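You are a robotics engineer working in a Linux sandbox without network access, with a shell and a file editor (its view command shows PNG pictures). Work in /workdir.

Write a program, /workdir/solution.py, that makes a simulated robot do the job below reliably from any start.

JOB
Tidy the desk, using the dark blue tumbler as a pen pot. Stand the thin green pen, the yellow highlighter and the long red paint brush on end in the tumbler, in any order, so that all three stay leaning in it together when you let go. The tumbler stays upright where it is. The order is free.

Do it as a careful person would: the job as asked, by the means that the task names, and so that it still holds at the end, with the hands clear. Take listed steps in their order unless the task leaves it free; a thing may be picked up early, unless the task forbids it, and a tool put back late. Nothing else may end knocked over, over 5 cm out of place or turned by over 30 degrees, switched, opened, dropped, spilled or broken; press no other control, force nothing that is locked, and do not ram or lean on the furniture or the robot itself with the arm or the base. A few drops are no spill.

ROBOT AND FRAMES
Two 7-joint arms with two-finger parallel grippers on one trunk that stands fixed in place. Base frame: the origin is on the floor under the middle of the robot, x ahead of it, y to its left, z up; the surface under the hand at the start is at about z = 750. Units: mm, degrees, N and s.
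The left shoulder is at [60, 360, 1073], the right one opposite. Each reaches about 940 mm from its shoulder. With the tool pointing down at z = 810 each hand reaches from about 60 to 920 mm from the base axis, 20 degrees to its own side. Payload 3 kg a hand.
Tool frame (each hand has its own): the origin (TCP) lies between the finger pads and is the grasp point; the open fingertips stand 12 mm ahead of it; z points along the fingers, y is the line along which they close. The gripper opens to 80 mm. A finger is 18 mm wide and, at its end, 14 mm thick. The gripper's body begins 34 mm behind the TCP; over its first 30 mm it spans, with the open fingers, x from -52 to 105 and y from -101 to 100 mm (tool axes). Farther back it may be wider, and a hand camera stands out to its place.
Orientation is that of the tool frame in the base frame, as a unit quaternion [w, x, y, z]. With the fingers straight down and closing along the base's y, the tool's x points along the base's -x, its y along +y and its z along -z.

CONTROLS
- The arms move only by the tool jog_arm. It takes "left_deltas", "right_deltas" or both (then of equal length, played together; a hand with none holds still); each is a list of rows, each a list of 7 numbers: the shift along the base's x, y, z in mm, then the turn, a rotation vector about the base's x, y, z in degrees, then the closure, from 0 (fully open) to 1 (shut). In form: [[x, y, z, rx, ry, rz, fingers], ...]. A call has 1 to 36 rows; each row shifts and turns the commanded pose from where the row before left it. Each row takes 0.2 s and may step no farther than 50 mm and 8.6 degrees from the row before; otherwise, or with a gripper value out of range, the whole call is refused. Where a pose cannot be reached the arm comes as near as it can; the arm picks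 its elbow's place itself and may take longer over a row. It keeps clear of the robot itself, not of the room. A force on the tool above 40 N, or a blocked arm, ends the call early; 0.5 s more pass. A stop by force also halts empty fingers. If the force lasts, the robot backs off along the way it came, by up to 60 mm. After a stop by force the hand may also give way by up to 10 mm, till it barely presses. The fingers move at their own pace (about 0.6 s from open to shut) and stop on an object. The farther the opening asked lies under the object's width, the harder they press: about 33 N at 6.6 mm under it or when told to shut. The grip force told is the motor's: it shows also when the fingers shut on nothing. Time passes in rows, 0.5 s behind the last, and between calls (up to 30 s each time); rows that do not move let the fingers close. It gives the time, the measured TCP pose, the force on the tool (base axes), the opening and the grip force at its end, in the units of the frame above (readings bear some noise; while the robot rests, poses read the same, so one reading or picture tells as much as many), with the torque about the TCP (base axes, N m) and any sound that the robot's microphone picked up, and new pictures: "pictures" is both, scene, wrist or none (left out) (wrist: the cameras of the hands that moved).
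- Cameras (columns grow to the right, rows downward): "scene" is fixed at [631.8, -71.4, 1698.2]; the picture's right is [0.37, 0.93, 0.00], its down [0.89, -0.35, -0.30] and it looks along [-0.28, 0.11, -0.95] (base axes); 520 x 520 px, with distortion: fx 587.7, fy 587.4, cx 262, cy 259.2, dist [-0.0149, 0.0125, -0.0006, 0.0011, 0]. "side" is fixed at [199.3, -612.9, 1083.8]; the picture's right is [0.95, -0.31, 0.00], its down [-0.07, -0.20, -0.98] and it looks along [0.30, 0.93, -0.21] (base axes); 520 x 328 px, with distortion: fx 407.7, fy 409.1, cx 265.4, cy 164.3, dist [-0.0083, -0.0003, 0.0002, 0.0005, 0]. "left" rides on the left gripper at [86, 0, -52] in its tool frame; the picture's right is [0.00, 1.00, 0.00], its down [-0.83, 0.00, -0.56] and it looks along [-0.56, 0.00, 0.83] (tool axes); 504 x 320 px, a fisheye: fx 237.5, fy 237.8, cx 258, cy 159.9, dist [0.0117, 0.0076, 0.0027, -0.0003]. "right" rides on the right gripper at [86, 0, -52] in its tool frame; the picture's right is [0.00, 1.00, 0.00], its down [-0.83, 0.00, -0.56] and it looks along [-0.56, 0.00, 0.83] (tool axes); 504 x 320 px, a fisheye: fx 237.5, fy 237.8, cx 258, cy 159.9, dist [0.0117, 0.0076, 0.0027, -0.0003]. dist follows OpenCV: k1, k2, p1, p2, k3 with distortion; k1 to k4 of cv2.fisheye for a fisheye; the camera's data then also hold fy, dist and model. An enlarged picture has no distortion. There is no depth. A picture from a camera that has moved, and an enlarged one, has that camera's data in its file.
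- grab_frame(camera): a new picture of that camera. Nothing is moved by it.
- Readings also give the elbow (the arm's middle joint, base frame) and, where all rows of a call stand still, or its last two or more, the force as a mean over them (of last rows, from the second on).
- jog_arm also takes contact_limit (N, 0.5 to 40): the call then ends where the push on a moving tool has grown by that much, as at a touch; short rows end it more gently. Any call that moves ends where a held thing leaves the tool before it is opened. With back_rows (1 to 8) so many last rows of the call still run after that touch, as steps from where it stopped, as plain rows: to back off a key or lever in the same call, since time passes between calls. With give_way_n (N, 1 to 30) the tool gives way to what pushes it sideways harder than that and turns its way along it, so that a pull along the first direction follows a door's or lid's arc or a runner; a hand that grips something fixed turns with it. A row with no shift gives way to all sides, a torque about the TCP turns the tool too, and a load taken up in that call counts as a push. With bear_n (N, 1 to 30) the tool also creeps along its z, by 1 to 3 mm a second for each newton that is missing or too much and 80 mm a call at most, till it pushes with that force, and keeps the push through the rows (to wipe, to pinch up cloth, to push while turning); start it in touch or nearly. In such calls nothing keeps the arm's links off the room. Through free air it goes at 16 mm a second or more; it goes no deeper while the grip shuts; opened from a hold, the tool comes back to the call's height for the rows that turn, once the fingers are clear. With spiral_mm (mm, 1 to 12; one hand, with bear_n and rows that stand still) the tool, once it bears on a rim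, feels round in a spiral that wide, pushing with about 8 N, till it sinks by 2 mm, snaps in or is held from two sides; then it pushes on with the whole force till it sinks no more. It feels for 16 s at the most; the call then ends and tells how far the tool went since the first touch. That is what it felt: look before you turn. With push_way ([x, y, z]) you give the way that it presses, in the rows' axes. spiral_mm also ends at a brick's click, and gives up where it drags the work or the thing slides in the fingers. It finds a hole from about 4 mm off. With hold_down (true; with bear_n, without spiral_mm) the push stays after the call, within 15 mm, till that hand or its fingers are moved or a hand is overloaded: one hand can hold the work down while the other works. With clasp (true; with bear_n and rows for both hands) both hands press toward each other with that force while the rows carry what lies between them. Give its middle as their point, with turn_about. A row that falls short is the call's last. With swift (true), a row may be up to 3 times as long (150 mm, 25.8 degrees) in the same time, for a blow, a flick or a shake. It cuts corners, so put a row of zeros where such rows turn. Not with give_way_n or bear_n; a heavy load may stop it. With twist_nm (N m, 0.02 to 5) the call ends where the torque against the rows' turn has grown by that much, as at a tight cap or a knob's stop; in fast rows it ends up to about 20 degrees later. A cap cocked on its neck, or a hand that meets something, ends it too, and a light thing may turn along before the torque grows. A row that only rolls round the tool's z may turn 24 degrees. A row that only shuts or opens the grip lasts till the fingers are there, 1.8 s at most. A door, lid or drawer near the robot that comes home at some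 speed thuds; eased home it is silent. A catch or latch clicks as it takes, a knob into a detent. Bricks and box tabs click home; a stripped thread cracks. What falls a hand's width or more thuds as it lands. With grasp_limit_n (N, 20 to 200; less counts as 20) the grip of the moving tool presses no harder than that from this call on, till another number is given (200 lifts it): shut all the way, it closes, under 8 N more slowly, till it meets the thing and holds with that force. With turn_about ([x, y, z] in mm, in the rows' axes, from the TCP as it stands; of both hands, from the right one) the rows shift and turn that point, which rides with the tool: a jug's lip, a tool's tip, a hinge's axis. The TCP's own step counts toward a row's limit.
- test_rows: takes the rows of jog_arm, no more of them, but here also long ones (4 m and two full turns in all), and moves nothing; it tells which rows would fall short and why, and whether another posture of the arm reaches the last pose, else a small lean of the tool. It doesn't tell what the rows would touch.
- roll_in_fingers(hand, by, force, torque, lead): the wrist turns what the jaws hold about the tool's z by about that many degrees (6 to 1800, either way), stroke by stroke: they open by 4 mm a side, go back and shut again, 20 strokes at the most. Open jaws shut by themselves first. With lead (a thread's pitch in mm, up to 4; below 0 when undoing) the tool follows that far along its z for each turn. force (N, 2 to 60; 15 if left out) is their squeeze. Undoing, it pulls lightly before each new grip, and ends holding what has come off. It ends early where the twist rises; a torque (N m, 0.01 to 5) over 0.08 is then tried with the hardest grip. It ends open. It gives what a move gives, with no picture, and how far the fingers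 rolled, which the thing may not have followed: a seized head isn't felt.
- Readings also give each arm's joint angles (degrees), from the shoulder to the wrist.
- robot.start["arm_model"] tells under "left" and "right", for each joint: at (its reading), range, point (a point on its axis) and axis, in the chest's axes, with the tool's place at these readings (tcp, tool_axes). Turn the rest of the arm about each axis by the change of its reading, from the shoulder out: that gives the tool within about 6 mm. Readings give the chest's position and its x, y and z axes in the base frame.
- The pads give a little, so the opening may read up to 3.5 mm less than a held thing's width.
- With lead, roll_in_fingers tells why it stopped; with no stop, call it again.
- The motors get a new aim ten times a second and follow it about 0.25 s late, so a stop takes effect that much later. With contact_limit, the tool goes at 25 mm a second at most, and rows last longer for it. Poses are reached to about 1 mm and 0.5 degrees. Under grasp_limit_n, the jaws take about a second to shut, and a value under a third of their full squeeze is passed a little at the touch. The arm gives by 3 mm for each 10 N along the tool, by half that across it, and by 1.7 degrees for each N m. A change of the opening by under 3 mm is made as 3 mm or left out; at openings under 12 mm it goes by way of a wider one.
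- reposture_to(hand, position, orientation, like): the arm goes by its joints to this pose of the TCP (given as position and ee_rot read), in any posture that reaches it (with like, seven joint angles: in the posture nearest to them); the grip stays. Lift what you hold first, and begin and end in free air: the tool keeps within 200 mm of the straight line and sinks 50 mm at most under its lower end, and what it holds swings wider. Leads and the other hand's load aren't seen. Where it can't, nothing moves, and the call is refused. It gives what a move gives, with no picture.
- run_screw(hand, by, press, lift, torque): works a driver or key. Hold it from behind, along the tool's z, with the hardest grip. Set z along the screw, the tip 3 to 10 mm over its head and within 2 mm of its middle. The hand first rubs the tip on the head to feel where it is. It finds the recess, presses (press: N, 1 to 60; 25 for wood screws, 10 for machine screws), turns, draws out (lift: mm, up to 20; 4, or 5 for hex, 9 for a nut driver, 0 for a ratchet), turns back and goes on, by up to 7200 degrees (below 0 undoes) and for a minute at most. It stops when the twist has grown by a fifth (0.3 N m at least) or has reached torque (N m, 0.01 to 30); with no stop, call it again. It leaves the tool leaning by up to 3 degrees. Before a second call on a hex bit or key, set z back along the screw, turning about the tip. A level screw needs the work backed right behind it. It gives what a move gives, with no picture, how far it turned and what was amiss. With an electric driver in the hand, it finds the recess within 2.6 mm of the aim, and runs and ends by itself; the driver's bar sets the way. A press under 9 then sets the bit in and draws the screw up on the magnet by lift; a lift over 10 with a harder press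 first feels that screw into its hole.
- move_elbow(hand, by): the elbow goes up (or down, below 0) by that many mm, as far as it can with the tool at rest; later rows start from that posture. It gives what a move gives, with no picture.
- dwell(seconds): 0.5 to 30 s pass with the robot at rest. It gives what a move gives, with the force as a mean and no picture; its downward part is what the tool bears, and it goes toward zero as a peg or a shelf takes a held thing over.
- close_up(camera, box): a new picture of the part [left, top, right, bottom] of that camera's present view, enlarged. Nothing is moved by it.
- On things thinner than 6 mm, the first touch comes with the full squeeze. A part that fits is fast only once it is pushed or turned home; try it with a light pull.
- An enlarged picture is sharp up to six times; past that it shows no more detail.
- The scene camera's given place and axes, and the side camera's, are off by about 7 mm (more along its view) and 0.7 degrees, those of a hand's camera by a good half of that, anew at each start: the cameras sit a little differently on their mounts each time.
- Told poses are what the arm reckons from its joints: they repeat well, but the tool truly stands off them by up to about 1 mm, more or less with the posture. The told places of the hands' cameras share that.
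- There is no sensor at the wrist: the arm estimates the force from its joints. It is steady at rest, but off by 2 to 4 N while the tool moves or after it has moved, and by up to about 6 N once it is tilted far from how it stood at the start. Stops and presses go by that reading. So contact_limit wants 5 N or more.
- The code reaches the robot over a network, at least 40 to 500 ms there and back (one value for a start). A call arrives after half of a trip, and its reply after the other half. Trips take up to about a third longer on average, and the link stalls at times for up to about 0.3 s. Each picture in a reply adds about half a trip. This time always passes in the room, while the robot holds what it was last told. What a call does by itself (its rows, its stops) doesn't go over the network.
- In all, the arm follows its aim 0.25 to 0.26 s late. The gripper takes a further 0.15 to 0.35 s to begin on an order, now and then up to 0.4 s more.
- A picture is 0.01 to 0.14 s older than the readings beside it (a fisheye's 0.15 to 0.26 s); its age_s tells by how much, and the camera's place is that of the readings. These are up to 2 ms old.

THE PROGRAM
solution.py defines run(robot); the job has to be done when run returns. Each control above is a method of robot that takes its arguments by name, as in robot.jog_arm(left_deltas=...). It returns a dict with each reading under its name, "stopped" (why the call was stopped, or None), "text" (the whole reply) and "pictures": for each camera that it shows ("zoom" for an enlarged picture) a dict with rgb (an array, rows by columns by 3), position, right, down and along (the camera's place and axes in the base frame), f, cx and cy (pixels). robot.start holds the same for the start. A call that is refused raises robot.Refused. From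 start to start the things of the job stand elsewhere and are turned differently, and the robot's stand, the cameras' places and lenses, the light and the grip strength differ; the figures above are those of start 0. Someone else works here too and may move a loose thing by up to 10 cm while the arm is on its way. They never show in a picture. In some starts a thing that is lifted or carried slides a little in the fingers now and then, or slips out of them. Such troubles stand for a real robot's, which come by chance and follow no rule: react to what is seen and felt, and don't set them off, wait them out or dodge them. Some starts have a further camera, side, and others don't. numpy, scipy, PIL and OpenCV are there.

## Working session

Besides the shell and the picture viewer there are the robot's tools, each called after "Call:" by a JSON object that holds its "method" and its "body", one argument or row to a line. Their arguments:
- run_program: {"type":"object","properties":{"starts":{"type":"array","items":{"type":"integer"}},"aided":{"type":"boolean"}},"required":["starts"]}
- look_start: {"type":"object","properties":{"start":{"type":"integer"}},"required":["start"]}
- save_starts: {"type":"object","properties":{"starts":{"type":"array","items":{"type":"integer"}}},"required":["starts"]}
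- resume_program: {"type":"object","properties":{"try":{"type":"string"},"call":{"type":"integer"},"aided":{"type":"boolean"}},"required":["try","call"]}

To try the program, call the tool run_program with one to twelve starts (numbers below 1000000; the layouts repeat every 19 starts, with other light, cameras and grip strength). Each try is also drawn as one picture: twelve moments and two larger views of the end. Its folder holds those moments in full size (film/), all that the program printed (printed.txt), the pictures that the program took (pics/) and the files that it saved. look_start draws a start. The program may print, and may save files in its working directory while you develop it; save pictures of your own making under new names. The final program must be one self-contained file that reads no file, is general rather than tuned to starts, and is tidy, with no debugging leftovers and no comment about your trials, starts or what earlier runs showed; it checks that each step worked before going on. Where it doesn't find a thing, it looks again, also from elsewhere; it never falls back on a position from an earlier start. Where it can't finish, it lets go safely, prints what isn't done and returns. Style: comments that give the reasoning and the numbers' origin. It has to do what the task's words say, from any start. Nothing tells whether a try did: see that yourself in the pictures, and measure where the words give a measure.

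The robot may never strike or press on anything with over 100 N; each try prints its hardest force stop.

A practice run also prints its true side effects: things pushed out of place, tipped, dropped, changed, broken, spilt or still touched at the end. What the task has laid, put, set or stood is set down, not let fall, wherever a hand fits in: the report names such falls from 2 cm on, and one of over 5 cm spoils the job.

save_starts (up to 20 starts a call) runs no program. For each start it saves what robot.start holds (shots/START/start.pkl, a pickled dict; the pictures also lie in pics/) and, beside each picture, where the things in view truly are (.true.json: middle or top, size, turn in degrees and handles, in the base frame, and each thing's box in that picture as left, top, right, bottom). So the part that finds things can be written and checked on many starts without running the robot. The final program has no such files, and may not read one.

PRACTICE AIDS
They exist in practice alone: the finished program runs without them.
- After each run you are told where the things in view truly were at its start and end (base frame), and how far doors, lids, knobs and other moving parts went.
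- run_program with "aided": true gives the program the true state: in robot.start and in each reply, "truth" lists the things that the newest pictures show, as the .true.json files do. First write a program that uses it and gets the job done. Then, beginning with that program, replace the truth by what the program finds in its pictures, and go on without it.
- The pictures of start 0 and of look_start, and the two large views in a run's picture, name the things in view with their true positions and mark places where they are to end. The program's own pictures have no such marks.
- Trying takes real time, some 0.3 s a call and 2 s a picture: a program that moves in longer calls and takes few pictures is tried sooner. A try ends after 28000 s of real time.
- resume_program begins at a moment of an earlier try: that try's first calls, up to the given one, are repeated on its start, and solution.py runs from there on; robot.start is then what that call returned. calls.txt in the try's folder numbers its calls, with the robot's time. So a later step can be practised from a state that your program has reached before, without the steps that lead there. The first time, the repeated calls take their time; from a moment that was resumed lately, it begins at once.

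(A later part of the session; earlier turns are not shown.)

View /workdir/m.png

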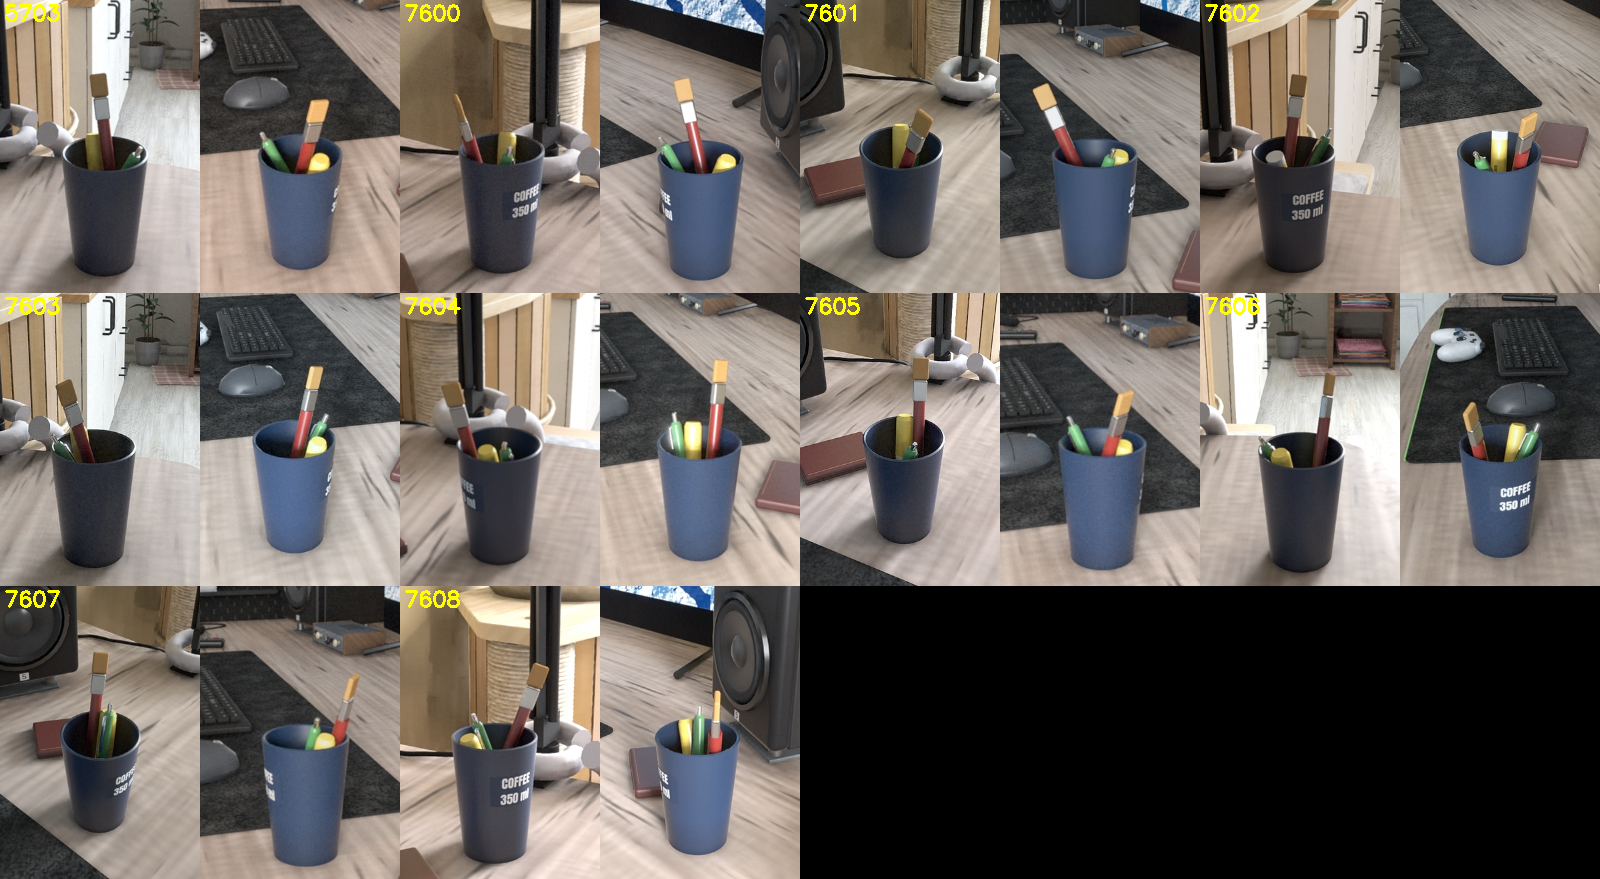

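Call:
{"method": "run_program", "body": {
  "starts": [7609,7610,7611,7612,7613,7614,7615,7616,7617,7618]
}}

```text
start 7609: the program ran to its end; ended at 625 s after 463 calls; force stops 0; side effects: none; picture: runs/026_start7609/film.png
truly, at the start (base frame, mm): pen middle [410.0, 95.0, 755.0], turned -127.0 degrees; travel tumbler middle [583.0, 121.0, 808.0], turned 92.0 degrees; highlighter middle [532.0, -64.0, 758.0], turned -28.0 degrees; paint brush middle [460.0, 203.0, 756.0], turned -5.0 degrees; lower boom arm middle [700.0, -206.0, 1029.0], turned to -0.0 degrees (shut -25.0, open 20.0); microphone middle [700.0, 497.0, 1174.0], turned to -0.0 degrees (shut -35.0, open 35.0); computer mouse middle [515.0, 412.0, 773.0], turned -82.0 degrees; boom swivel middle [700.0, -215.0, 806.0], turned to -0.0 degrees (shut -20.0, open 75.0); knotted sock middle [699.0, -211.0, 780.0]; black keyboard mute key middle [500.0, 572.0, 774.0], slid to -0.0 (shut 0.0, open 4.0); black keyboard number pad enter key middle [519.0, 572.0, 774.0], slid to -0.0 (shut 0.0, open 4.0); black keyboard calc key middle [538.0, 573.0, 774.0], slid to -0.0 (shut 0.0, open 4.0); black keyboard plus key middle [557.0, 573.0, 774.0], slid to -0.0 (shut 0.0, open 4.0); leather wallet middle [713.0, 114.0, 757.0]; black keyboard number pad dot key middle [499.0, 591.0, 774.0], slid to -0.0 (shut 0.0, open 4.0); black keyboard number pad minus key middle [576.0, 574.0, 774.0], slid to -0.0 (shut 0.0, open 4.0)
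truly, at the end (base frame, mm): pen middle [573.0, 125.0, 817.0], turned -79.0 degrees; travel tumbler middle [583.0, 121.0, 808.0], turned 92.0 degrees; highlighter middle [585.0, 134.0, 814.0], turned -101.0 degrees; paint brush middle [577.0, 102.0, 840.0], turned -141.0 degrees; lower boom arm middle [700.0, -206.0, 1029.0], turned to -0.0 degrees (shut -25.0, open 20.0); microphone middle [700.0, 497.0, 1174.0], turned to -0.0 degrees (shut -35.0, open 35.0); mouse wheel middle [545.0, 416.0, 784.0], turned to 0.0 degrees (shut 0.0, open 360.0); computer mouse middle [515.0, 412.0, 773.0], turned -82.0 degrees; black keyboard mute key middle [500.0, 572.0, 774.0], slid to -0.0 (shut 0.0, open 4.0); black keyboard number pad enter key middle [519.0, 572.0, 774.0], slid to -0.0 (shut 0.0, open 4.0); black keyboard number pad dot key middle [500.0, 591.0, 774.0], slid to -0.0 (shut 0.0, open 4.0); black keyboard calc key middle [538.0, 573.0, 774.0], slid to -0.0 (shut 0.0, open 4.0); black keyboard number pad three key middle [518.0, 591.0, 774.0], slid to -0.0 (shut 0.0, open 4.0); black keyboard plus key middle [557.0, 573.0, 774.0], slid to -0.0 (shut 0.0, open 4.0); black keyboard number pad zero key middle [499.0, 610.0, 774.0], slid to -0.0 (shut 0.0, open 4.0); black keyboard number pad six key middle [537.0, 592.0, 774.0], slid to -0.0 (shut 0.0, open 4.0)
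truly, parts that move: lower boom arm turns from -25 (shut) to 20 (open) degrees: -0 at the start, -0 to -0 on the way, -0 at the end; microphone turns from -35 (shut) to 35 (open) degrees: -0 at the start, -0 to -0 on the way, -0 at the end; boom swivel turns from -20 (shut) to 75 (open) degrees: -0 at the start, -0 to -0 on the way, -0 at the end; black keyboard mute key slides from 0 (shut) to 4 (open) mm: -0 at the start, -0 to -0 on the way, -0 at the end; black keyboard number pad enter key slides from 0 (shut) to 4 (open) mm: -0 at the start, -0 to -0 on the way, -0 at the end; black keyboard calc key slides from 0 (shut) to 4 (open) mm: -0 at the start, -0 to -0 on the way, -0 at the end; black keyboard plus key slides from 0 (shut) to 4 (open) mm: -0 at the start, -0 to -0 on the way, -0 at the end; black keyboard number pad dot key slides from 0 (shut) to 4 (open) mm: -0 at the start, -0 to -0 on the way, -0 at the end
Fetching the paint brush: stopped in row 21 (left hand): the held thing left the tool; the commanded pose is now the measured one
Fetching the paint brush: stopped in row 4 (left hand): the held thing left the tool; the commanded pose is now the measured one
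Done: all three stand in the tumbler.

start 7610: the program ran to its end; ended at 245 s after 175 calls; force stops 0; side effects: none; picture: runs/026_start7610/film.png
truly, at the start (base frame, mm): pen middle [426.0, 40.0, 755.0], turned 15.0 degrees; travel tumbler middle [559.0, 23.0, 808.0], turned -73.0 degrees; highlighter middle [421.0, -67.0, 758.0], turned -152.0 degrees; paint brush middle [473.0, 170.0, 756.0], turned 8.0 degrees; lower boom arm middle [700.0, -206.0, 1029.0], turned to -0.0 degrees (shut -25.0, open 20.0); microphone middle [700.0, 497.0, 1174.0], turned to -0.0 degrees (shut -35.0, open 35.0); upper boom arm middle [698.0, 82.0, 1251.0], turned to -0.0 degrees (shut -20.0, open 45.0); boom swivel middle [700.0, -215.0, 806.0], turned to -0.0 degrees (shut -20.0, open 75.0); mouse wheel middle [545.0, 416.0, 784.0], turned to 0.0 degrees (shut 0.0, open 360.0); knotted sock middle [699.0, -211.0, 780.0]; computer mouse middle [515.0, 412.0, 773.0], turned -82.0 degrees; black keyboard plus key middle [557.0, 573.0, 774.0], slid to -0.0 (shut 0.0, open 4.0); black keyboard number pad minus key middle [576.0, 574.0, 774.0], slid to -0.0 (shut 0.0, open 4.0); black keyboard calc key middle [538.0, 573.0, 774.0], slid to -0.0 (shut 0.0, open 4.0); black keyboard rec key middle [595.0, 574.0, 774.0], slid to -0.0 (shut 0.0, open 4.0); black keyboard number pad enter key middle [519.0, 572.0, 774.0], slid to -0.0 (shut 0.0, open 4.0)
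truly, at the end (base frame, mm): pen middle [426.0, 40.0, 755.0], turned 15.0 degrees; travel tumbler middle [559.0, 23.0, 808.0], turned -73.0 degrees; highlighter middle [404.0, 5.0, 758.0], turned -158.0 degrees; paint brush middle [567.0, 4.0, 841.0], turned -64.0 degrees; lower boom arm middle [700.0, -206.0, 1029.0], turned to -0.0 degrees (shut -25.0, open 20.0); microphone middle [700.0, 497.0, 1174.0], turned to -0.0 degrees (shut -35.0, open 35.0); mouse wheel middle [545.0, 416.0, 784.0], turned to 0.0 degrees (shut 0.0, open 360.0); computer mouse middle [515.0, 412.0, 773.0], turned -82.0 degrees; black keyboard mute key middle [500.0, 572.0, 774.0], slid to -0.0 (shut 0.0, open 4.0); black keyboard number pad enter key middle [519.0, 572.0, 774.0], slid to -0.0 (shut 0.0, open 4.0); black keyboard number pad dot key middle [500.0, 591.0, 774.0], slid to -0.0 (shut 0.0, open 4.0); black keyboard calc key middle [538.0, 573.0, 774.0], slid to -0.0 (shut 0.0, open 4.0); black keyboard number pad three key middle [519.0, 591.0, 774.0], slid to -0.0 (shut 0.0, open 4.0); black keyboard plus key middle [557.0, 573.0, 774.0], slid to -0.0 (shut 0.0, open 4.0); black keyboard number pad zero key middle [499.0, 610.0, 774.0], slid to -0.0 (shut 0.0, open 4.0); black keyboard number pad six key middle [538.0, 592.0, 774.0], slid to -0.0 (shut 0.0, open 4.0)
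truly, parts that move: lower boom arm turns from -25 (shut) to 20 (open) degrees: -0 at the start, -0 to -0 on the way, -0 at the end; microphone turns from -35 (shut) to 35 (open) degrees: -0 at the start, -0 to -0 on the way, -0 at the end; upper boom arm turns from -20 (shut) to 45 (open) degrees: -0 at the start, -0 to -0 on the way, -0 at the end; boom swivel turns from -20 (shut) to 75 (open) degrees: -0 at the start, -0 to -0 on the way, -0 at the end; mouse wheel turns from 0 (shut) to 360 (open) degrees: 0 at the start, 0 to 0 on the way, 0 at the end; black keyboard plus key slides from 0 (shut) to 4 (open) mm: -0 at the start, -0 to -0 on the way, -0 at the end; black keyboard number pad minus key slides from 0 (shut) to 4 (open) mm: -0 at the start, -0 to -0 on the way, -0 at the end; black keyboard calc key slides from 0 (shut) to 4 (open) mm: -0 at the start, -0 to -0 on the way, -0 at the end
Fetching the highlighter: the highlighter is not where it was seen
Fetching the highlighter: stopped in row 4 (left hand): the held thing left the tool; the commanded pose is now the measured one
Stopped: what is left on the desk is out of reach or hemmed in
Not done; not seen standing in the tumbler: highlighter, pen

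start 7611: the program ran to its end; ended at 419 s after 330 calls; force stops 0; side effects: none; picture: runs/026_start7611/film.png
truly, at the start (base frame, mm): pen middle [521.0, 210.0, 755.0], turned 14.0 degrees; travel tumbler middle [511.0, -15.0, 808.0], turned 109.0 degrees; highlighter middle [424.0, -136.0, 758.0], turned 104.0 degrees; paint brush middle [422.0, 144.0, 756.0], turned -92.0 degrees; lower boom arm middle [650.0, -206.0, 1029.0], turned to -0.0 degrees (shut -25.0, open 20.0); microphone middle [650.0, 497.0, 1174.0], turned to -0.0 degrees (shut -35.0, open 35.0); upper boom arm middle [648.0, 82.0, 1251.0], turned to -0.0 degrees (shut -20.0, open 45.0); computer mouse middle [465.0, 412.0, 773.0], turned -82.0 degrees; leather wallet middle [663.0, 113.0, 757.0]; boom swivel middle [650.0, -215.0, 806.0], turned to -0.0 degrees (shut -20.0, open 75.0); knotted sock middle [649.0, -211.0, 780.0]; black keyboard number pad minus key middle [526.0, 574.0, 774.0], slid to -0.0 (shut 0.0, open 4.0); black keyboard rec key middle [545.0, 574.0, 774.0], slid to -0.0 (shut 0.0, open 4.0); black keyboard plus key middle [507.0, 573.0, 774.0], slid to -0.0 (shut 0.0, open 4.0); black keyboard calc key middle [488.0, 573.0, 774.0], slid to -0.0 (shut 0.0, open 4.0); black keyboard number pad enter key middle [469.0, 572.0, 774.0], slid to -0.0 (shut 0.0, open 4.0)
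truly, at the end (base frame, mm): pen middle [502.0, -5.0, 819.0], turned -119.0 degrees; travel tumbler middle [511.0, -16.0, 808.0], turned 109.0 degrees; highlighter middle [516.0, -7.0, 814.0], turned 56.0 degrees; paint brush middle [514.0, -12.0, 843.0], turned 77.0 degrees; lower boom arm middle [650.0, -206.0, 1029.0], turned to -0.0 degrees (shut -25.0, open 20.0); microphone middle [650.0, 497.0, 1174.0], turned to -0.0 degrees (shut -35.0, open 35.0); mouse wheel middle [495.0, 416.0, 784.0], turned to 0.0 degrees (shut 0.0, open 360.0); computer mouse middle [465.0, 412.0, 773.0], turned -82.0 degrees; black keyboard mute key middle [450.0, 572.0, 774.0], slid to -0.0 (shut 0.0, open 4.0); black keyboard number pad enter key middle [469.0, 572.0, 774.0], slid to -0.0 (shut 0.0, open 4.0); boom swivel middle [650.0, -215.0, 806.0], turned to -0.0 degrees (shut -20.0, open 75.0); black keyboard calc key middle [488.0, 573.0, 774.0], slid to -0.0 (shut 0.0, open 4.0); black keyboard number pad dot key middle [450.0, 591.0, 774.0], slid to -0.0 (shut 0.0, open 4.0); black keyboard plus key middle [507.0, 573.0, 774.0], slid to -0.0 (shut 0.0, open 4.0); black keyboard number pad three key middle [469.0, 591.0, 774.0], slid to -0.0 (shut 0.0, open 4.0); black keyboard number pad minus key middle [526.0, 574.0, 774.0], slid to -0.0 (shut 0.0, open 4.0)
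truly, parts that move: lower boom arm turns from -25 (shut) to 20 (open) degrees: -0 at the start, -0 to -0 on the way, -0 at the end; microphone turns from -35 (shut) to 35 (open) degrees: -0 at the start, -0 to -0 on the way, -0 at the end; upper boom arm turns from -20 (shut) to 45 (open) degrees: -0 at the start, -0 to -0 on the way, -0 at the end; boom swivel turns from -20 (shut) to 75 (open) degrees: -0 at the start, -0 to -0 on the way, -0 at the end; black keyboard number pad minus key slides from 0 (shut) to 4 (open) mm: -0 at the start, -0 to -0 on the way, -0 at the end; black keyboard rec key slides from 0 (shut) to 4 (open) mm: -0 at the start, -0 to -0 on the way, -0 at the end; black keyboard plus key slides from 0 (shut) to 4 (open) mm: -0 at the start, -0 to -0 on the way, -0 at the end; black keyboard calc key slides from 0 (shut) to 4 (open) mm: -0 at the start, -0 to -0 on the way, -0 at the end
Fetching the highlighter: the highlighter is not where it was seen
Done: all three stand in the tumbler.

start 7612: the program ran to its end; ended at 484 s after 341 calls; force stops 0; side effects: none; picture: runs/026_start7612/film.png
truly, at the start (base frame, mm): pen middle [361.0, 87.0, 755.0], turned 70.0 degrees; travel tumbler middle [533.0, -98.0, 808.0], turned 3.0 degrees; highlighter middle [432.0, 107.0, 758.0], turned -81.0 degrees; paint brush middle [538.0, 111.0, 756.0], turned 53.0 degrees; lower boom arm middle [650.0, -206.0, 1029.0], turned to -0.0 degrees (shut -25.0, open 20.0); microphone middle [650.0, 497.0, 1174.0], turned to -0.0 degrees (shut -35.0, open 35.0); upper boom arm middle [648.0, 82.0, 1251.0], turned to -0.0 degrees (shut -20.0, open 45.0); boom swivel middle [650.0, -215.0, 806.0], turned to -0.0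 degrees (shut -20.0, open 75.0); computer mouse middle [465.0, 412.0, 773.0], turned -82.0 degrees; knotted sock middle [649.0, -211.0, 780.0]; knotted sock middle [563.0, -227.0, 696.0]; black keyboard number pad enter key middle [469.0, 572.0, 774.0], slid to -0.0 (shut 0.0, open 4.0); black keyboard calc key middle [488.0, 573.0, 774.0], slid to -0.0 (shut 0.0, open 4.0); black keyboard mute key middle [450.0, 572.0, 774.0], slid to -0.0 (shut 0.0, open 4.0); black keyboard plus key middle [507.0, 573.0, 774.0], slid to -0.0 (shut 0.0, open 4.0); black keyboard number pad minus key middle [526.0, 574.0, 774.0], slid to -0.0 (shut 0.0, open 4.0)
truly, at the end (base frame, mm): pen middle [536.0, -111.0, 819.0], turned 35.0 degrees; travel tumbler middle [533.0, -98.0, 808.0], turned 3.0 degrees; highlighter middle [538.0, -91.0, 814.0], turned -121.0 degrees; paint brush middle [530.0, -105.0, 844.0], turned -39.0 degrees; lower boom arm middle [650.0, -206.0, 1029.0], turned to -0.0 degrees (shut -25.0, open 20.0); microphone middle [650.0, 497.0, 1174.0], turned to -0.0 degrees (shut -35.0, open 35.0); mouse wheel middle [495.0, 416.0, 784.0], turned to 0.0 degrees (shut 0.0, open 360.0); computer mouse middle [465.0, 412.0, 773.0], turned -82.0 degrees; black keyboard mute key middle [450.0, 572.0, 774.0], slid to -0.0 (shut 0.0, open 4.0); black keyboard number pad enter key middle [469.0, 572.0, 774.0], slid to -0.0 (shut 0.0, open 4.0); boom swivel middle [650.0, -215.0, 806.0], turned to -0.0 degrees (shut -20.0, open 75.0); black keyboard calc key middle [488.0, 573.0, 774.0], slid to -0.0 (shut 0.0, open 4.0); black keyboard number pad dot key middle [450.0, 591.0, 774.0], slid to -0.0 (shut 0.0, open 4.0); black keyboard plus key middle [507.0, 573.0, 774.0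], slid to -0.0 (shut 0.0, open 4.0); black keyboard number pad three key middle [469.0, 591.0, 774.0], slid to -0.0 (shut 0.0, open 4.0); black keyboard number pad minus key middle [526.0, 574.0, 774.0], slid to -0.0 (shut 0.0, open 4.0)
truly, parts that move: lower boom arm turns from -25 (shut) to 20 (open) degrees: -0 at the start, -0 to -0 on the way, -0 at the end; microphone turns from -35 (shut) to 35 (open) degrees: -0 at the start, -0 to -0 on the way, -0 at the end; upper boom arm turns from -20 (shut) to 45 (open) degrees: -0 at the start, -0 to -0 on the way, -0 at the end; boom swivel turns from -20 (shut) to 75 (open) degrees: -0 at the start, -0 to -0 on the way, -0 at the end; black keyboard number pad enter key slides from 0 (shut) to 4 (open) mm: -0 at the start, -0 to -0 on the way, -0 at the end; black keyboard calc key slides from 0 (shut) to 4 (open) mm: -0 at the start, -0 to -0 on the way, -0 at the end; black keyboard mute key slides from 0 (shut) to 4 (open) mm: -0 at the start, -0 to -0 on the way, -0 at the end; black keyboard plus key slides from 0 (shut) to 4 (open) mm: -0 at the start, -0 to -0 on the way, -0 at the end
Fetching the highlighter: no way into the tumbler with the highlighter held as it is
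Fetching the highlighter: stopped in row 4 (left hand): the held thing left the tool; the commanded pose is now the measured one
Done: all three stand in the tumbler.

start 7613: the program ran to its end; ended at 429 s after 256 calls; force stops 0; side effects: none; picture: runs/026_start7613/film.png
truly, at the start (base frame, mm): pen middle [363.0, -95.0, 755.0], turned 43.0 degrees; travel tumbler middle [416.0, 86.0, 808.0], turned 37.0 degrees; highlighter middle [615.0, -93.0, 758.0], turned 118.0 degrees; paint brush middle [399.0, 172.0, 756.0], turned -1.0 degrees; microphone middle [650.0, 447.0, 1174.0], turned to -0.0 degrees (shut -35.0, open 35.0); lower boom arm middle [650.0, -256.0, 1029.0], turned to -0.0 degrees (shut -25.0, open 20.0); upper boom arm middle [648.0, 32.0, 1251.0], turned to -0.0 degrees (shut -20.0, open 45.0); boom swivel middle [650.0, -265.0, 806.0], turned to -0.0 degrees (shut -20.0, open 75.0); knotted sock middle [649.0, -261.0, 780.0]; computer mouse middle [465.0, 362.0, 773.0], turned -82.0 degrees
truly, at the end (base frame, mm): pen middle [426.0, 80.0, 818.0], turned -152.0 degrees; travel tumbler middle [415.0, 86.0, 808.0], turned 37.0 degrees; highlighter middle [411.0, 95.0, 814.0], turned 113.0 degrees; paint brush middle [418.0, 64.0, 841.0], turned -42.0 degrees; lower boom arm middle [650.0, -256.0, 1029.0], turned to -0.0 degrees (shut -25.0, open 20.0); microphone middle [650.0, 447.0, 1174.0], turned to -0.0 degrees (shut -35.0, open 35.0); mouse wheel middle [495.0, 366.0, 784.0], turned to -0.0 degrees (shut 0.0, open 360.0); computer mouse middle [465.0, 362.0, 773.0], turned -82.0 degrees; black keyboard mute key middle [450.0, 522.0, 774.0], slid to -0.0 (shut 0.0, open 4.0); black keyboard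 number pad enter key middle [469.0, 522.0, 774.0], slid to -0.0 (shut 0.0, open 4.0); black keyboard calc key middle [488.0, 523.0, 774.0], slid to -0.0 (shut 0.0, open 4.0); black keyboard number pad dot key middle [449.0, 541.0, 774.0], slid to -0.0 (shut 0.0, open 4.0); black keyboard number pad three key middle [468.0, 541.0, 774.0], slid to -0.0 (shut 0.0, open 4.0); black keyboard plus key middle [507.0, 523.0, 774.0], slid to -0.0 (shut 0.0, open 4.0); black keyboard number pad six key middle [487.0, 542.0, 774.0], slid to -0.0 (shut 0.0, open 4.0); black keyboard number pad minus key middle [526.0, 524.0, 774.0], slid to -0.0 (shut 0.0, open 4.0)
truly, parts that move: microphone turns from -35 (shut) to 35 (open) degrees: -0 at the start, -0 to -0 on the way, -0 at the end; lower boom arm turns from -25 (shut) to 20 (open) degrees: -0 at the start, -0 to -0 on the way, -0 at the end; upper boom arm turns from -20 (shut) to 45 (open) degrees: -0 at the start, -0 to -0 on the way, -0 at the end; boom swivel turns from -20 (shut) to 75 (open) degrees: -0 at the start, -0 to -0 on the way, -0 at the end; black keyboard mute key slides from 0 (shut) to 4 (open) mm: -0 at the start, -0 to -0 on the way, -0 at the end; black keyboard number pad enter key slides from 0 (shut) to 4 (open) mm: -0 at the start, -0 to -0 on the way, -0 at the end; black keyboard calc key slides from 0 (shut) to 4 (open) mm: -0 at the start, -0 to -0 on the way, -0 at the end; black keyboard number pad dot key slides from 0 (shut) to 4 (open) mm: -0 at the start, -0 to -0 on the way, -0 at the end
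Done: all three stand in the tumbler.

start 7614: the program ran to its end; ended at 389 s after 260 calls; force stops 0; side effects: none; picture: runs/026_start7614/film.png
truly, at the start (base frame, mm): pen middle [453.0, -102.0, 755.0], turned 8.0 degrees; travel tumbler middle [542.0, -2.0, 808.0], turned -138.0 degrees; highlighter middle [487.0, -164.0, 758.0], turned 169.0 degrees; paint brush middle [437.0, 157.0, 756.0], turned 9.0 degrees; lower boom arm middle [650.0, -256.0, 1029.0], turned to -0.0 degrees (shut -25.0, open 20.0); upper boom arm middle [648.0, 32.0, 1251.0], turned to -0.0 degrees (shut -20.0, open 45.0); microphone middle [650.0, 447.0, 1174.0], turned to -0.0 degrees (shut -35.0, open 35.0); boom swivel middle [650.0, -265.0, 806.0], turned to -0.0 degrees (shut -20.0, open 75.0); mouse wheel middle [495.0, 366.0, 784.0], turned to 0.0 degrees (shut 0.0, open 360.0); knotted sock middle [649.0, -261.0, 780.0]; computer mouse middle [465.0, 362.0, 773.0], turned -82.0 degrees; knotted sock middle [563.0, -277.0, 696.0]
truly, at the end (base frame, mm): pen middle [536.0, 4.0, 817.0], turned -94.0 degrees; travel tumbler middle [542.0, -2.0, 808.0], turned -138.0 degrees; highlighter middle [546.0, 10.0, 814.0], turned 65.0 degrees; paint brush middle [542.0, 4.0, 843.0], turned 111.0 degrees; lower boom arm middle [650.0, -256.0, 1029.0], turned to -0.0 degrees (shut -25.0, open 20.0); microphone middle [650.0, 447.0, 1174.0], turned to -0.0 degrees (shut -35.0, open 35.0); mouse wheel middle [495.0, 366.0, 784.0], turned to -0.0 degrees (shut 0.0, open 360.0); computer mouse middle [465.0, 362.0, 773.0], turned -82.0 degrees; black keyboard mute key middle [450.0, 522.0, 774.0], slid to -0.0 (shut 0.0, open 4.0); black keyboard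 number pad enter key middle [469.0, 522.0, 774.0], slid to -0.0 (shut 0.0, open 4.0); black keyboard calc key middle [488.0, 523.0, 774.0], slid to -0.0 (shut 0.0, open 4.0); black keyboard number pad dot key middle [450.0, 541.0, 774.0], slid to -0.0 (shut 0.0, open 4.0); black keyboard number pad three key middle [469.0, 541.0, 774.0], slid to -0.0 (shut 0.0, open 4.0); black keyboard plus key middle [507.0, 523.0, 774.0], slid to -0.0 (shut 0.0, open 4.0); black keyboard number pad six key middle [488.0, 542.0, 774.0], slid to -0.0 (shut 0.0, open 4.0); black keyboard number pad minus key middle [526.0, 524.0, 774.0], slid to -0.0 (shut 0.0, open 4.0)
truly, parts that move: lower boom arm turns from -25 (shut) to 20 (open) degrees: -0 at the start, -0 to -0 on the way, -0 at the end; upper boom arm turns from -20 (shut) to 45 (open) degrees: -0 at the start, -0 to -0 on the way, -0 at the end; microphone turns from -35 (shut) to 35 (open) degrees: -0 at the start, -0 to -0 on the way, -0 at the end; boom swivel turns from -20 (shut) to 75 (open) degrees: -0 at the start, -0 to -0 on the way, -0 at the end; mouse wheel turns from 0 (shut) to 360 (open) degrees: 0 at the start, 0 to 0 on the way, -0 at the end; black keyboard mute key slides from 0 (shut) to 4 (open) mm: -0 at the start, -0 to -0 on the way, -0 at the end; black keyboard number pad enter key slides from 0 (shut) to 4 (open) mm: -0 at the start, -0 to -0 on the way, -0 at the end; black keyboard calc key slides from 0 (shut) to 4 (open) mm: -0 at the start, -0 to -0 on the way, -0 at the end
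Fetching the pen: the pen is not where it was seen
Done: all three stand in the tumbler.

start 7615: the program ran to its end; ended at 360 s after 262 calls; force stops 0; side effects: none; picture: runs/026_start7615/film.png
truly, at the start (base frame, mm): pen middle [462.0, 49.0, 755.0], turned -161.0 degrees; travel tumbler middle [539.0, 189.0, 808.0], turned -10.0 degrees; highlighter middle [535.0, -71.0, 758.0], turned 45.0 degrees; paint brush middle [343.0, 194.0, 756.0], turned -11.0 degrees; lower boom arm middle [650.0, -206.0, 1029.0], turned to -0.0 degrees (shut -25.0, open 20.0); microphone middle [650.0, 497.0, 1174.0], turned to -0.0 degrees (shut -35.0, open 35.0); upper boom arm middle [648.0, 82.0, 1251.0], turned to -0.0 degrees (shut -20.0, open 45.0); boom swivel middle [650.0, -215.0, 806.0], turned to -0.0 degrees (shut -20.0, open 75.0); computer mouse middle [465.0, 412.0, 773.0], turned -82.0 degrees; knotted sock middle [649.0, -211.0, 780.0]; black keyboard rec key middle [545.0, 574.0, 774.0], slid to -0.0 (shut 0.0, open 4.0); black keyboard number pad minus key middle [526.0, 574.0, 774.0], slid to -0.0 (shut 0.0, open 4.0); black keyboard plus key middle [507.0, 573.0, 774.0], slid to -0.0 (shut 0.0, open 4.0); black keyboard calc key middle [488.0, 573.0, 774.0], slid to -0.0 (shut 0.0, open 4.0); black keyboard number pad enter key middle [469.0, 572.0, 774.0], slid to -0.0 (shut 0.0, open 4.0); black keyboard pgdn key middle [544.0, 593.0, 774.0], slid to -0.0 (shut 0.0, open 4.0)
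truly, at the end (base frame, mm): pen middle [548.0, 188.0, 818.0], turned -139.0 degrees; travel tumbler middle [539.0, 190.0, 808.0], turned -9.0 degrees; highlighter middle [544.0, 201.0, 814.0], turned 63.0 degrees; paint brush middle [546.0, 187.0, 843.0], turned 0.0 degrees; lower boom arm middle [650.0, -206.0, 1029.0], turned to -0.0 degrees (shut -25.0, open 20.0); microphone middle [650.0, 497.0, 1174.0], turned to -0.0 degrees (shut -35.0, open 35.0); mouse wheel middle [495.0, 416.0, 784.0], turned to 0.0 degrees (shut 0.0, open 360.0); computer mouse middle [465.0, 412.0, 773.0], turned -82.0 degrees; black keyboard mute key middle [450.0, 572.0, 774.0], slid to -0.0 (shut 0.0, open 4.0); black keyboard number pad enter key middle [469.0, 572.0, 774.0], slid to -0.0 (shut 0.0, open 4.0); boom swivel middle [650.0, -215.0, 806.0], turned to -0.0 degrees (shut -20.0, open 75.0); black keyboard calc key middle [488.0, 573.0, 774.0], slid to -0.0 (shut 0.0, open 4.0); black keyboard number pad dot key middle [449.0, 591.0, 774.0], slid to -0.0 (shut 0.0, open 4.0); black keyboard plus key middle [507.0, 573.0, 774.0], slid to -0.0 (shut 0.0, open 4.0); black keyboard number pad three key middle [468.0, 591.0, 774.0], slid to -0.0 (shut 0.0, open 4.0); black keyboard number pad minus key middle [526.0, 574.0, 774.0], slid to -0.0 (shut 0.0, open 4.0)
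truly, parts that move: lower boom arm turns from -25 (shut) to 20 (open) degrees: -0 at the start, -0 to -0 on the way, -0 at the end; microphone turns from -35 (shut) to 35 (open) degrees: -0 at the start, -0 to -0 on the way, -0 at the end; upper boom arm turns from -20 (shut) to 45 (open) degrees: -0 at the start, -0 to -0 on the way, -0 at the end; boom swivel turns from -20 (shut) to 75 (open) degrees: -0 at the start, -0 to -0 on the way, -0 at the end; black keyboard rec key slides from 0 (shut) to 4 (open) mm: -0 at the start, -0 to -0 on the way, -0 at the end; black keyboard number pad minus key slides from 0 (shut) to 4 (open) mm: -0 at the start, -0 to -0 on the way, -0 at the end; black keyboard plus key slides from 0 (shut) to 4 (open) mm: -0 at the start, -0 to -0 on the way, -0 at the end; black keyboard calc key slides from 0 (shut) to 4 (open) mm: -0 at the start, -0 to -0 on the way, -0 at the end
Fetching the pen: the pen is not where it was seen
Done: all three stand in the tumbler.

start 7616: the program ran to its end; ended at 564 s after 313 calls; force stops 0; side effects: none; picture: runs/026_start7616/film.png
truly, at the start (base frame, mm): pen middle [342.0, 23.0, 755.0], turned -153.0 degrees; travel tumbler middle [516.0, -30.0, 808.0], turned -48.0 degrees; highlighter middle [514.0, -127.0, 758.0], turned 170.0 degrees; paint brush middle [352.0, 165.0, 756.0], turned 22.0 degrees; lower boom arm middle [650.0, -206.0, 1029.0], turned to -0.0 degrees (shut -25.0, open 20.0); upper boom arm middle [648.0, 82.0, 1251.0], turned to -0.0 degrees (shut -20.0, open 45.0); microphone middle [650.0, 497.0, 1174.0], turned to -0.0 degrees (shut -35.0, open 35.0); boom swivel middle [650.0, -215.0, 806.0], turned to -0.0 degrees (shut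 -20.0, open 75.0); knotted sock middle [649.0, -211.0, 780.0]; knotted sock middle [563.0, -227.0, 696.0]; mouse wheel middle [495.0, 416.0, 784.0], turned to 0.0 degrees (shut 0.0, open 360.0); leather wallet middle [663.0, 113.0, 757.0]; studio speaker middle [888.0, 45.0, 930.0], turned -115.0 degrees
truly, at the end (base frame, mm): pen middle [509.0, -21.0, 818.0], turned -111.0 degrees; travel tumbler middle [516.0, -30.0, 808.0], turned -48.0 degrees; highlighter middle [523.0, -21.0, 814.0], turned 59.0 degrees; paint brush middle [537.0, -25.0, 841.0], turned 51.0 degrees; lower boom arm middle [650.0, -206.0, 1029.0], turned to -0.0 degrees (shut -25.0, open 20.0); microphone middle [650.0, 497.0, 1174.0], turned to -0.0 degrees (shut -35.0, open 35.0); mouse wheel middle [495.0, 416.0, 784.0], turned to 0.0 degrees (shut 0.0, open 360.0); computer mouse middle [465.0, 412.0, 773.0], turned -82.0 degrees; black keyboard mute key middle [450.0, 572.0, 774.0], slid to -0.0 (shut 0.0, open 4.0); black keyboard number pad enter key middle [469.0, 572.0, 774.0], slid to -0.0 (shut 0.0, open 4.0); boom swivel middle [650.0, -215.0, 806.0], turned to -0.0 degrees (shut -20.0, open 75.0); black keyboard calc key middle [488.0, 573.0, 774.0], slid to -0.0 (shut 0.0, open 4.0); black keyboard number pad dot key middle [450.0, 591.0, 774.0], slid to -0.0 (shut 0.0, open 4.0); black keyboard plus key middle [507.0, 573.0, 774.0], slid to -0.0 (shut 0.0, open 4.0); black keyboard number pad three key middle [469.0, 591.0, 774.0], slid to -0.0 (shut 0.0, open 4.0); black keyboard number pad minus key middle [526.0, 574.0, 774.0], slid to -0.0 (shut 0.0, open 4.0)
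truly, parts that move: lower boom arm turns from -25 (shut) to 20 (open) degrees: -0 at the start, -0 to -0 on the way, -0 at the end; upper boom arm turns from -20 (shut) to 45 (open) degrees: -0 at the start, -0 to -0 on the way, -0 at the end; microphone turns from -35 (shut) to 35 (open) degrees: -0 at the start, -0 to -0 on the way, -0 at the end; boom swivel turns from -20 (shut) to 75 (open) degrees: -0 at the start, -0 to -0 on the way, -0 at the end; mouse wheel turns from 0 (shut) to 360 (open) degrees: 0 at the start, 0 to 0 on the way, 0 at the end; black keyboard mute key slides from 0 (shut) to 4 (open) mm: -0 at the start, -0 to -0 on the way, -0 at the end; black keyboard number pad enter key slides from 0 (shut) to 4 (open) mm: -0 at the start, -0 to -0 on the way, -0 at the end; black keyboard calc key slides from 0 (shut) to 4 (open) mm: -0 at the start, -0 to -0 on the way, -0 at the end
Done: all three stand in the tumbler.

start 7617: the program ran to its end; ended at 454 s after 290 calls; force stops 0; side effects: none; picture: runs/026_start7617/film.png
truly, at the start (base frame, mm): pen middle [448.0, -1.0, 755.0], turned 142.0 degrees; travel tumbler middle [616.0, -42.0, 808.0], turned -102.0 degrees; highlighter middle [473.0, -155.0, 758.0], turned -104.0 degrees; paint brush middle [439.0, 156.0, 756.0], turned 162.0 degrees; lower boom arm middle [650.0, -206.0, 1029.0], turned to -0.0 degrees (shut -25.0, open 20.0); upper boom arm middle [648.0, 82.0, 1251.0], turned to -0.0 degrees (shut -20.0, open 45.0); boom swivel middle [650.0, -215.0, 806.0], turned to -0.0 degrees (shut -20.0, open 75.0); microphone middle [650.0, 497.0, 1174.0], turned to -0.0 degrees (shut -35.0, open 35.0); knotted sock middle [649.0, -211.0,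 780.0]; mouse wheel middle [495.0, 416.0, 784.0], turned to 0.0 degrees (shut 0.0, open 360.0); leather wallet middle [663.0, 113.0, 757.0]; computer mouse middle [465.0, 412.0, 773.0], turned -82.0 degrees; knotted sock middle [563.0, -227.0, 696.0]
truly, at the end (base frame, mm): pen middle [612.0, -53.0, 818.0], turned 8.0 degrees; travel tumbler middle [616.0, -42.0, 808.0], turned -102.0 degrees; highlighter middle [623.0, -37.0, 814.0], turned 37.0 degrees; paint brush middle [620.0, -21.0, 841.0], turned 38.0 degrees; lower boom arm middle [650.0, -206.0, 1029.0], turned to -0.0 degrees (shut -25.0, open 20.0); microphone middle [650.0, 497.0, 1174.0], turned to -0.0 degrees (shut -35.0, open 35.0); mouse wheel middle [495.0, 416.0, 784.0], turned to 0.0 degrees (shut 0.0, open 360.0); computer mouse middle [465.0, 412.0, 773.0], turned -82.0 degrees; black keyboard mute key middle [450.0, 572.0, 774.0], slid to -0.0 (shut 0.0, open 4.0); black keyboard number pad enter key middle [469.0, 572.0, 774.0], slid to -0.0 (shut 0.0, open 4.0); black keyboard calc key middle [488.0, 573.0, 774.0], slid to -0.0 (shut 0.0, open 4.0); boom swivel middle [650.0, -215.0, 806.0], turned to -0.0 degrees (shut -20.0, open 75.0); black keyboard number pad dot key middle [450.0, 591.0, 774.0], slid to -0.0 (shut 0.0, open 4.0); black keyboard plus key middle [507.0, 573.0, 774.0], slid to -0.0 (shut 0.0, open 4.0); black keyboard number pad three key middle [469.0, 591.0, 774.0], slid to -0.0 (shut 0.0, open 4.0); black keyboard number pad minus key middle [526.0, 574.0, 774.0], slid to -0.0 (shut 0.0, open 4.0)
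truly, parts that move: lower boom arm turns from -25 (shut) to 20 (open) degrees: -0 at the start, -0 to -0 on the way, -0 at the end; upper boom arm turns from -20 (shut) to 45 (open) degrees: -0 at the start, -0 to -0 on the way, -0 at the end; boom swivel turns from -20 (shut) to 75 (open) degrees: -0 at the start, -0 to -0 on the way, -0 at the end; microphone turns from -35 (shut) to 35 (open) degrees: -0 at the start, -0 to -0 on the way, -0 at the end; mouse wheel turns from 0 (shut) to 360 (open) degrees: 0 at the start, 0 to 0 on the way, 0 at the end; black keyboard mute key slides from 0 (shut) to 4 (open) mm: -0 at the start, -0 to -0 on the way, -0 at the end; black keyboard number pad enter key slides from 0 (shut) to 4 (open) mm: -0 at the start, -0 to -0 on the way, -0 at the end; black keyboard calc key slides from 0 (shut) to 4 (open) mm: -0 at the start, -0 to -0 on the way, -0 at the end
Fetching the pen: no way into the tumbler with the pen held as it is
Done: all three stand in the tumbler.

start 7618: the program ran to its end; ended at 389 s after 317 calls; force stops 0; side effects: none; picture: runs/026_start7618/film.png
truly, at the start (base frame, mm): pen middle [513.0, -94.0, 755.0], turned 141.0 degrees; travel tumbler middle [498.0, 42.0, 808.0], turned -156.0 degrees; highlighter middle [409.0, -21.0, 758.0], turned -82.0 degrees; paint brush middle [362.0, -48.0, 756.0], turned -94.0 degrees; lower boom arm middle [650.0, -206.0, 1029.0], turned to -0.0 degrees (shut -25.0, open 20.0); upper boom arm middle [648.0, 82.0, 1251.0], turned to -0.0 degrees (shut -20.0, open 45.0); boom swivel middle [650.0, -215.0, 806.0], turned to -0.0 degrees (shut -20.0, open 75.0); knotted sock middle [649.0, -211.0, 780.0]; knotted sock middle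 [563.0, -227.0, 696.0]; microphone middle [650.0, 497.0, 1174.0], turned to -0.0 degrees (shut -35.0, open 35.0)
truly, at the end (base frame, mm): pen middle [510.0, 39.0, 818.0], turned -129.0 degrees; travel tumbler middle [498.0, 41.0, 808.0], turned -156.0 degrees; highlighter middle [504.0, 52.0, 815.0], turned 56.0 degrees; paint brush middle [493.0, 60.0, 840.0], turned 80.0 degrees; lower boom arm middle [650.0, -206.0, 1029.0], turned to -0.0 degrees (shut -25.0, open 20.0); microphone middle [650.0, 497.0, 1174.0], turned to -0.0 degrees (shut -35.0, open 35.0); mouse wheel middle [495.0, 416.0, 784.0], turned to 0.0 degrees (shut 0.0, open 360.0); computer mouse middle [465.0, 412.0, 773.0], turned -82.0 degrees; black keyboard mute key middle [450.0, 572.0, 774.0], slid to -0.0 (shut 0.0, open 4.0); black keyboard number pad enter key middle [469.0, 572.0, 774.0], slid to -0.0 (shut 0.0, open 4.0); boom swivel middle [650.0, -215.0, 806.0], turned to -0.0 degrees (shut -20.0, open 75.0); black keyboard calc key middle [488.0, 573.0, 774.0], slid to -0.0 (shut 0.0, open 4.0); black keyboard number pad dot key middle [450.0, 591.0, 774.0], slid to -0.0 (shut 0.0, open 4.0); black keyboard plus key middle [507.0, 573.0, 774.0], slid to -0.0 (shut 0.0, open 4.0); black keyboard number pad three key middle [469.0, 591.0, 774.0], slid to -0.0 (shut 0.0, open 4.0); black keyboard number pad minus key middle [526.0, 574.0, 774.0], slid to -0.0 (shut 0.0, open 4.0)
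truly, parts that move: lower boom arm turns from -25 (shut) to 20 (open) degrees: -0 at the start, -0 to -0 on the way, -0 at the end; upper boom arm turns from -20 (shut) to 45 (open) degrees: -0 at the start, -0 to -0 on the way, -0 at the end; boom swivel turns from -20 (shut) to 75 (open) degrees: -0 at the start, -0 to -0 on the way, -0 at the end; microphone turns from -35 (shut) to 35 (open) degrees: -0 at the start, -0 to -0 on the way, -0 at the end; mouse wheel turns from 0 (shut) to 360 (open) degrees: 0 at the start, 0 to 0 on the way, 0 at the end; black keyboard mute key slides from 0 (shut) to 4 (open) mm: -0 at the start, -0 to -0 on the way, -0 at the end; black keyboard number pad enter key slides from 0 (shut) to 4 (open) mm: -0 at the start, -0 to -0 on the way, -0 at the end; black keyboard calc key slides from 0 (shut) to 4 (open) mm: -0 at the start, -0 to -0 on the way, -0 at the end
Fetching the pen: the pen is not where it was seen
Done: all three stand in the tumbler.
```

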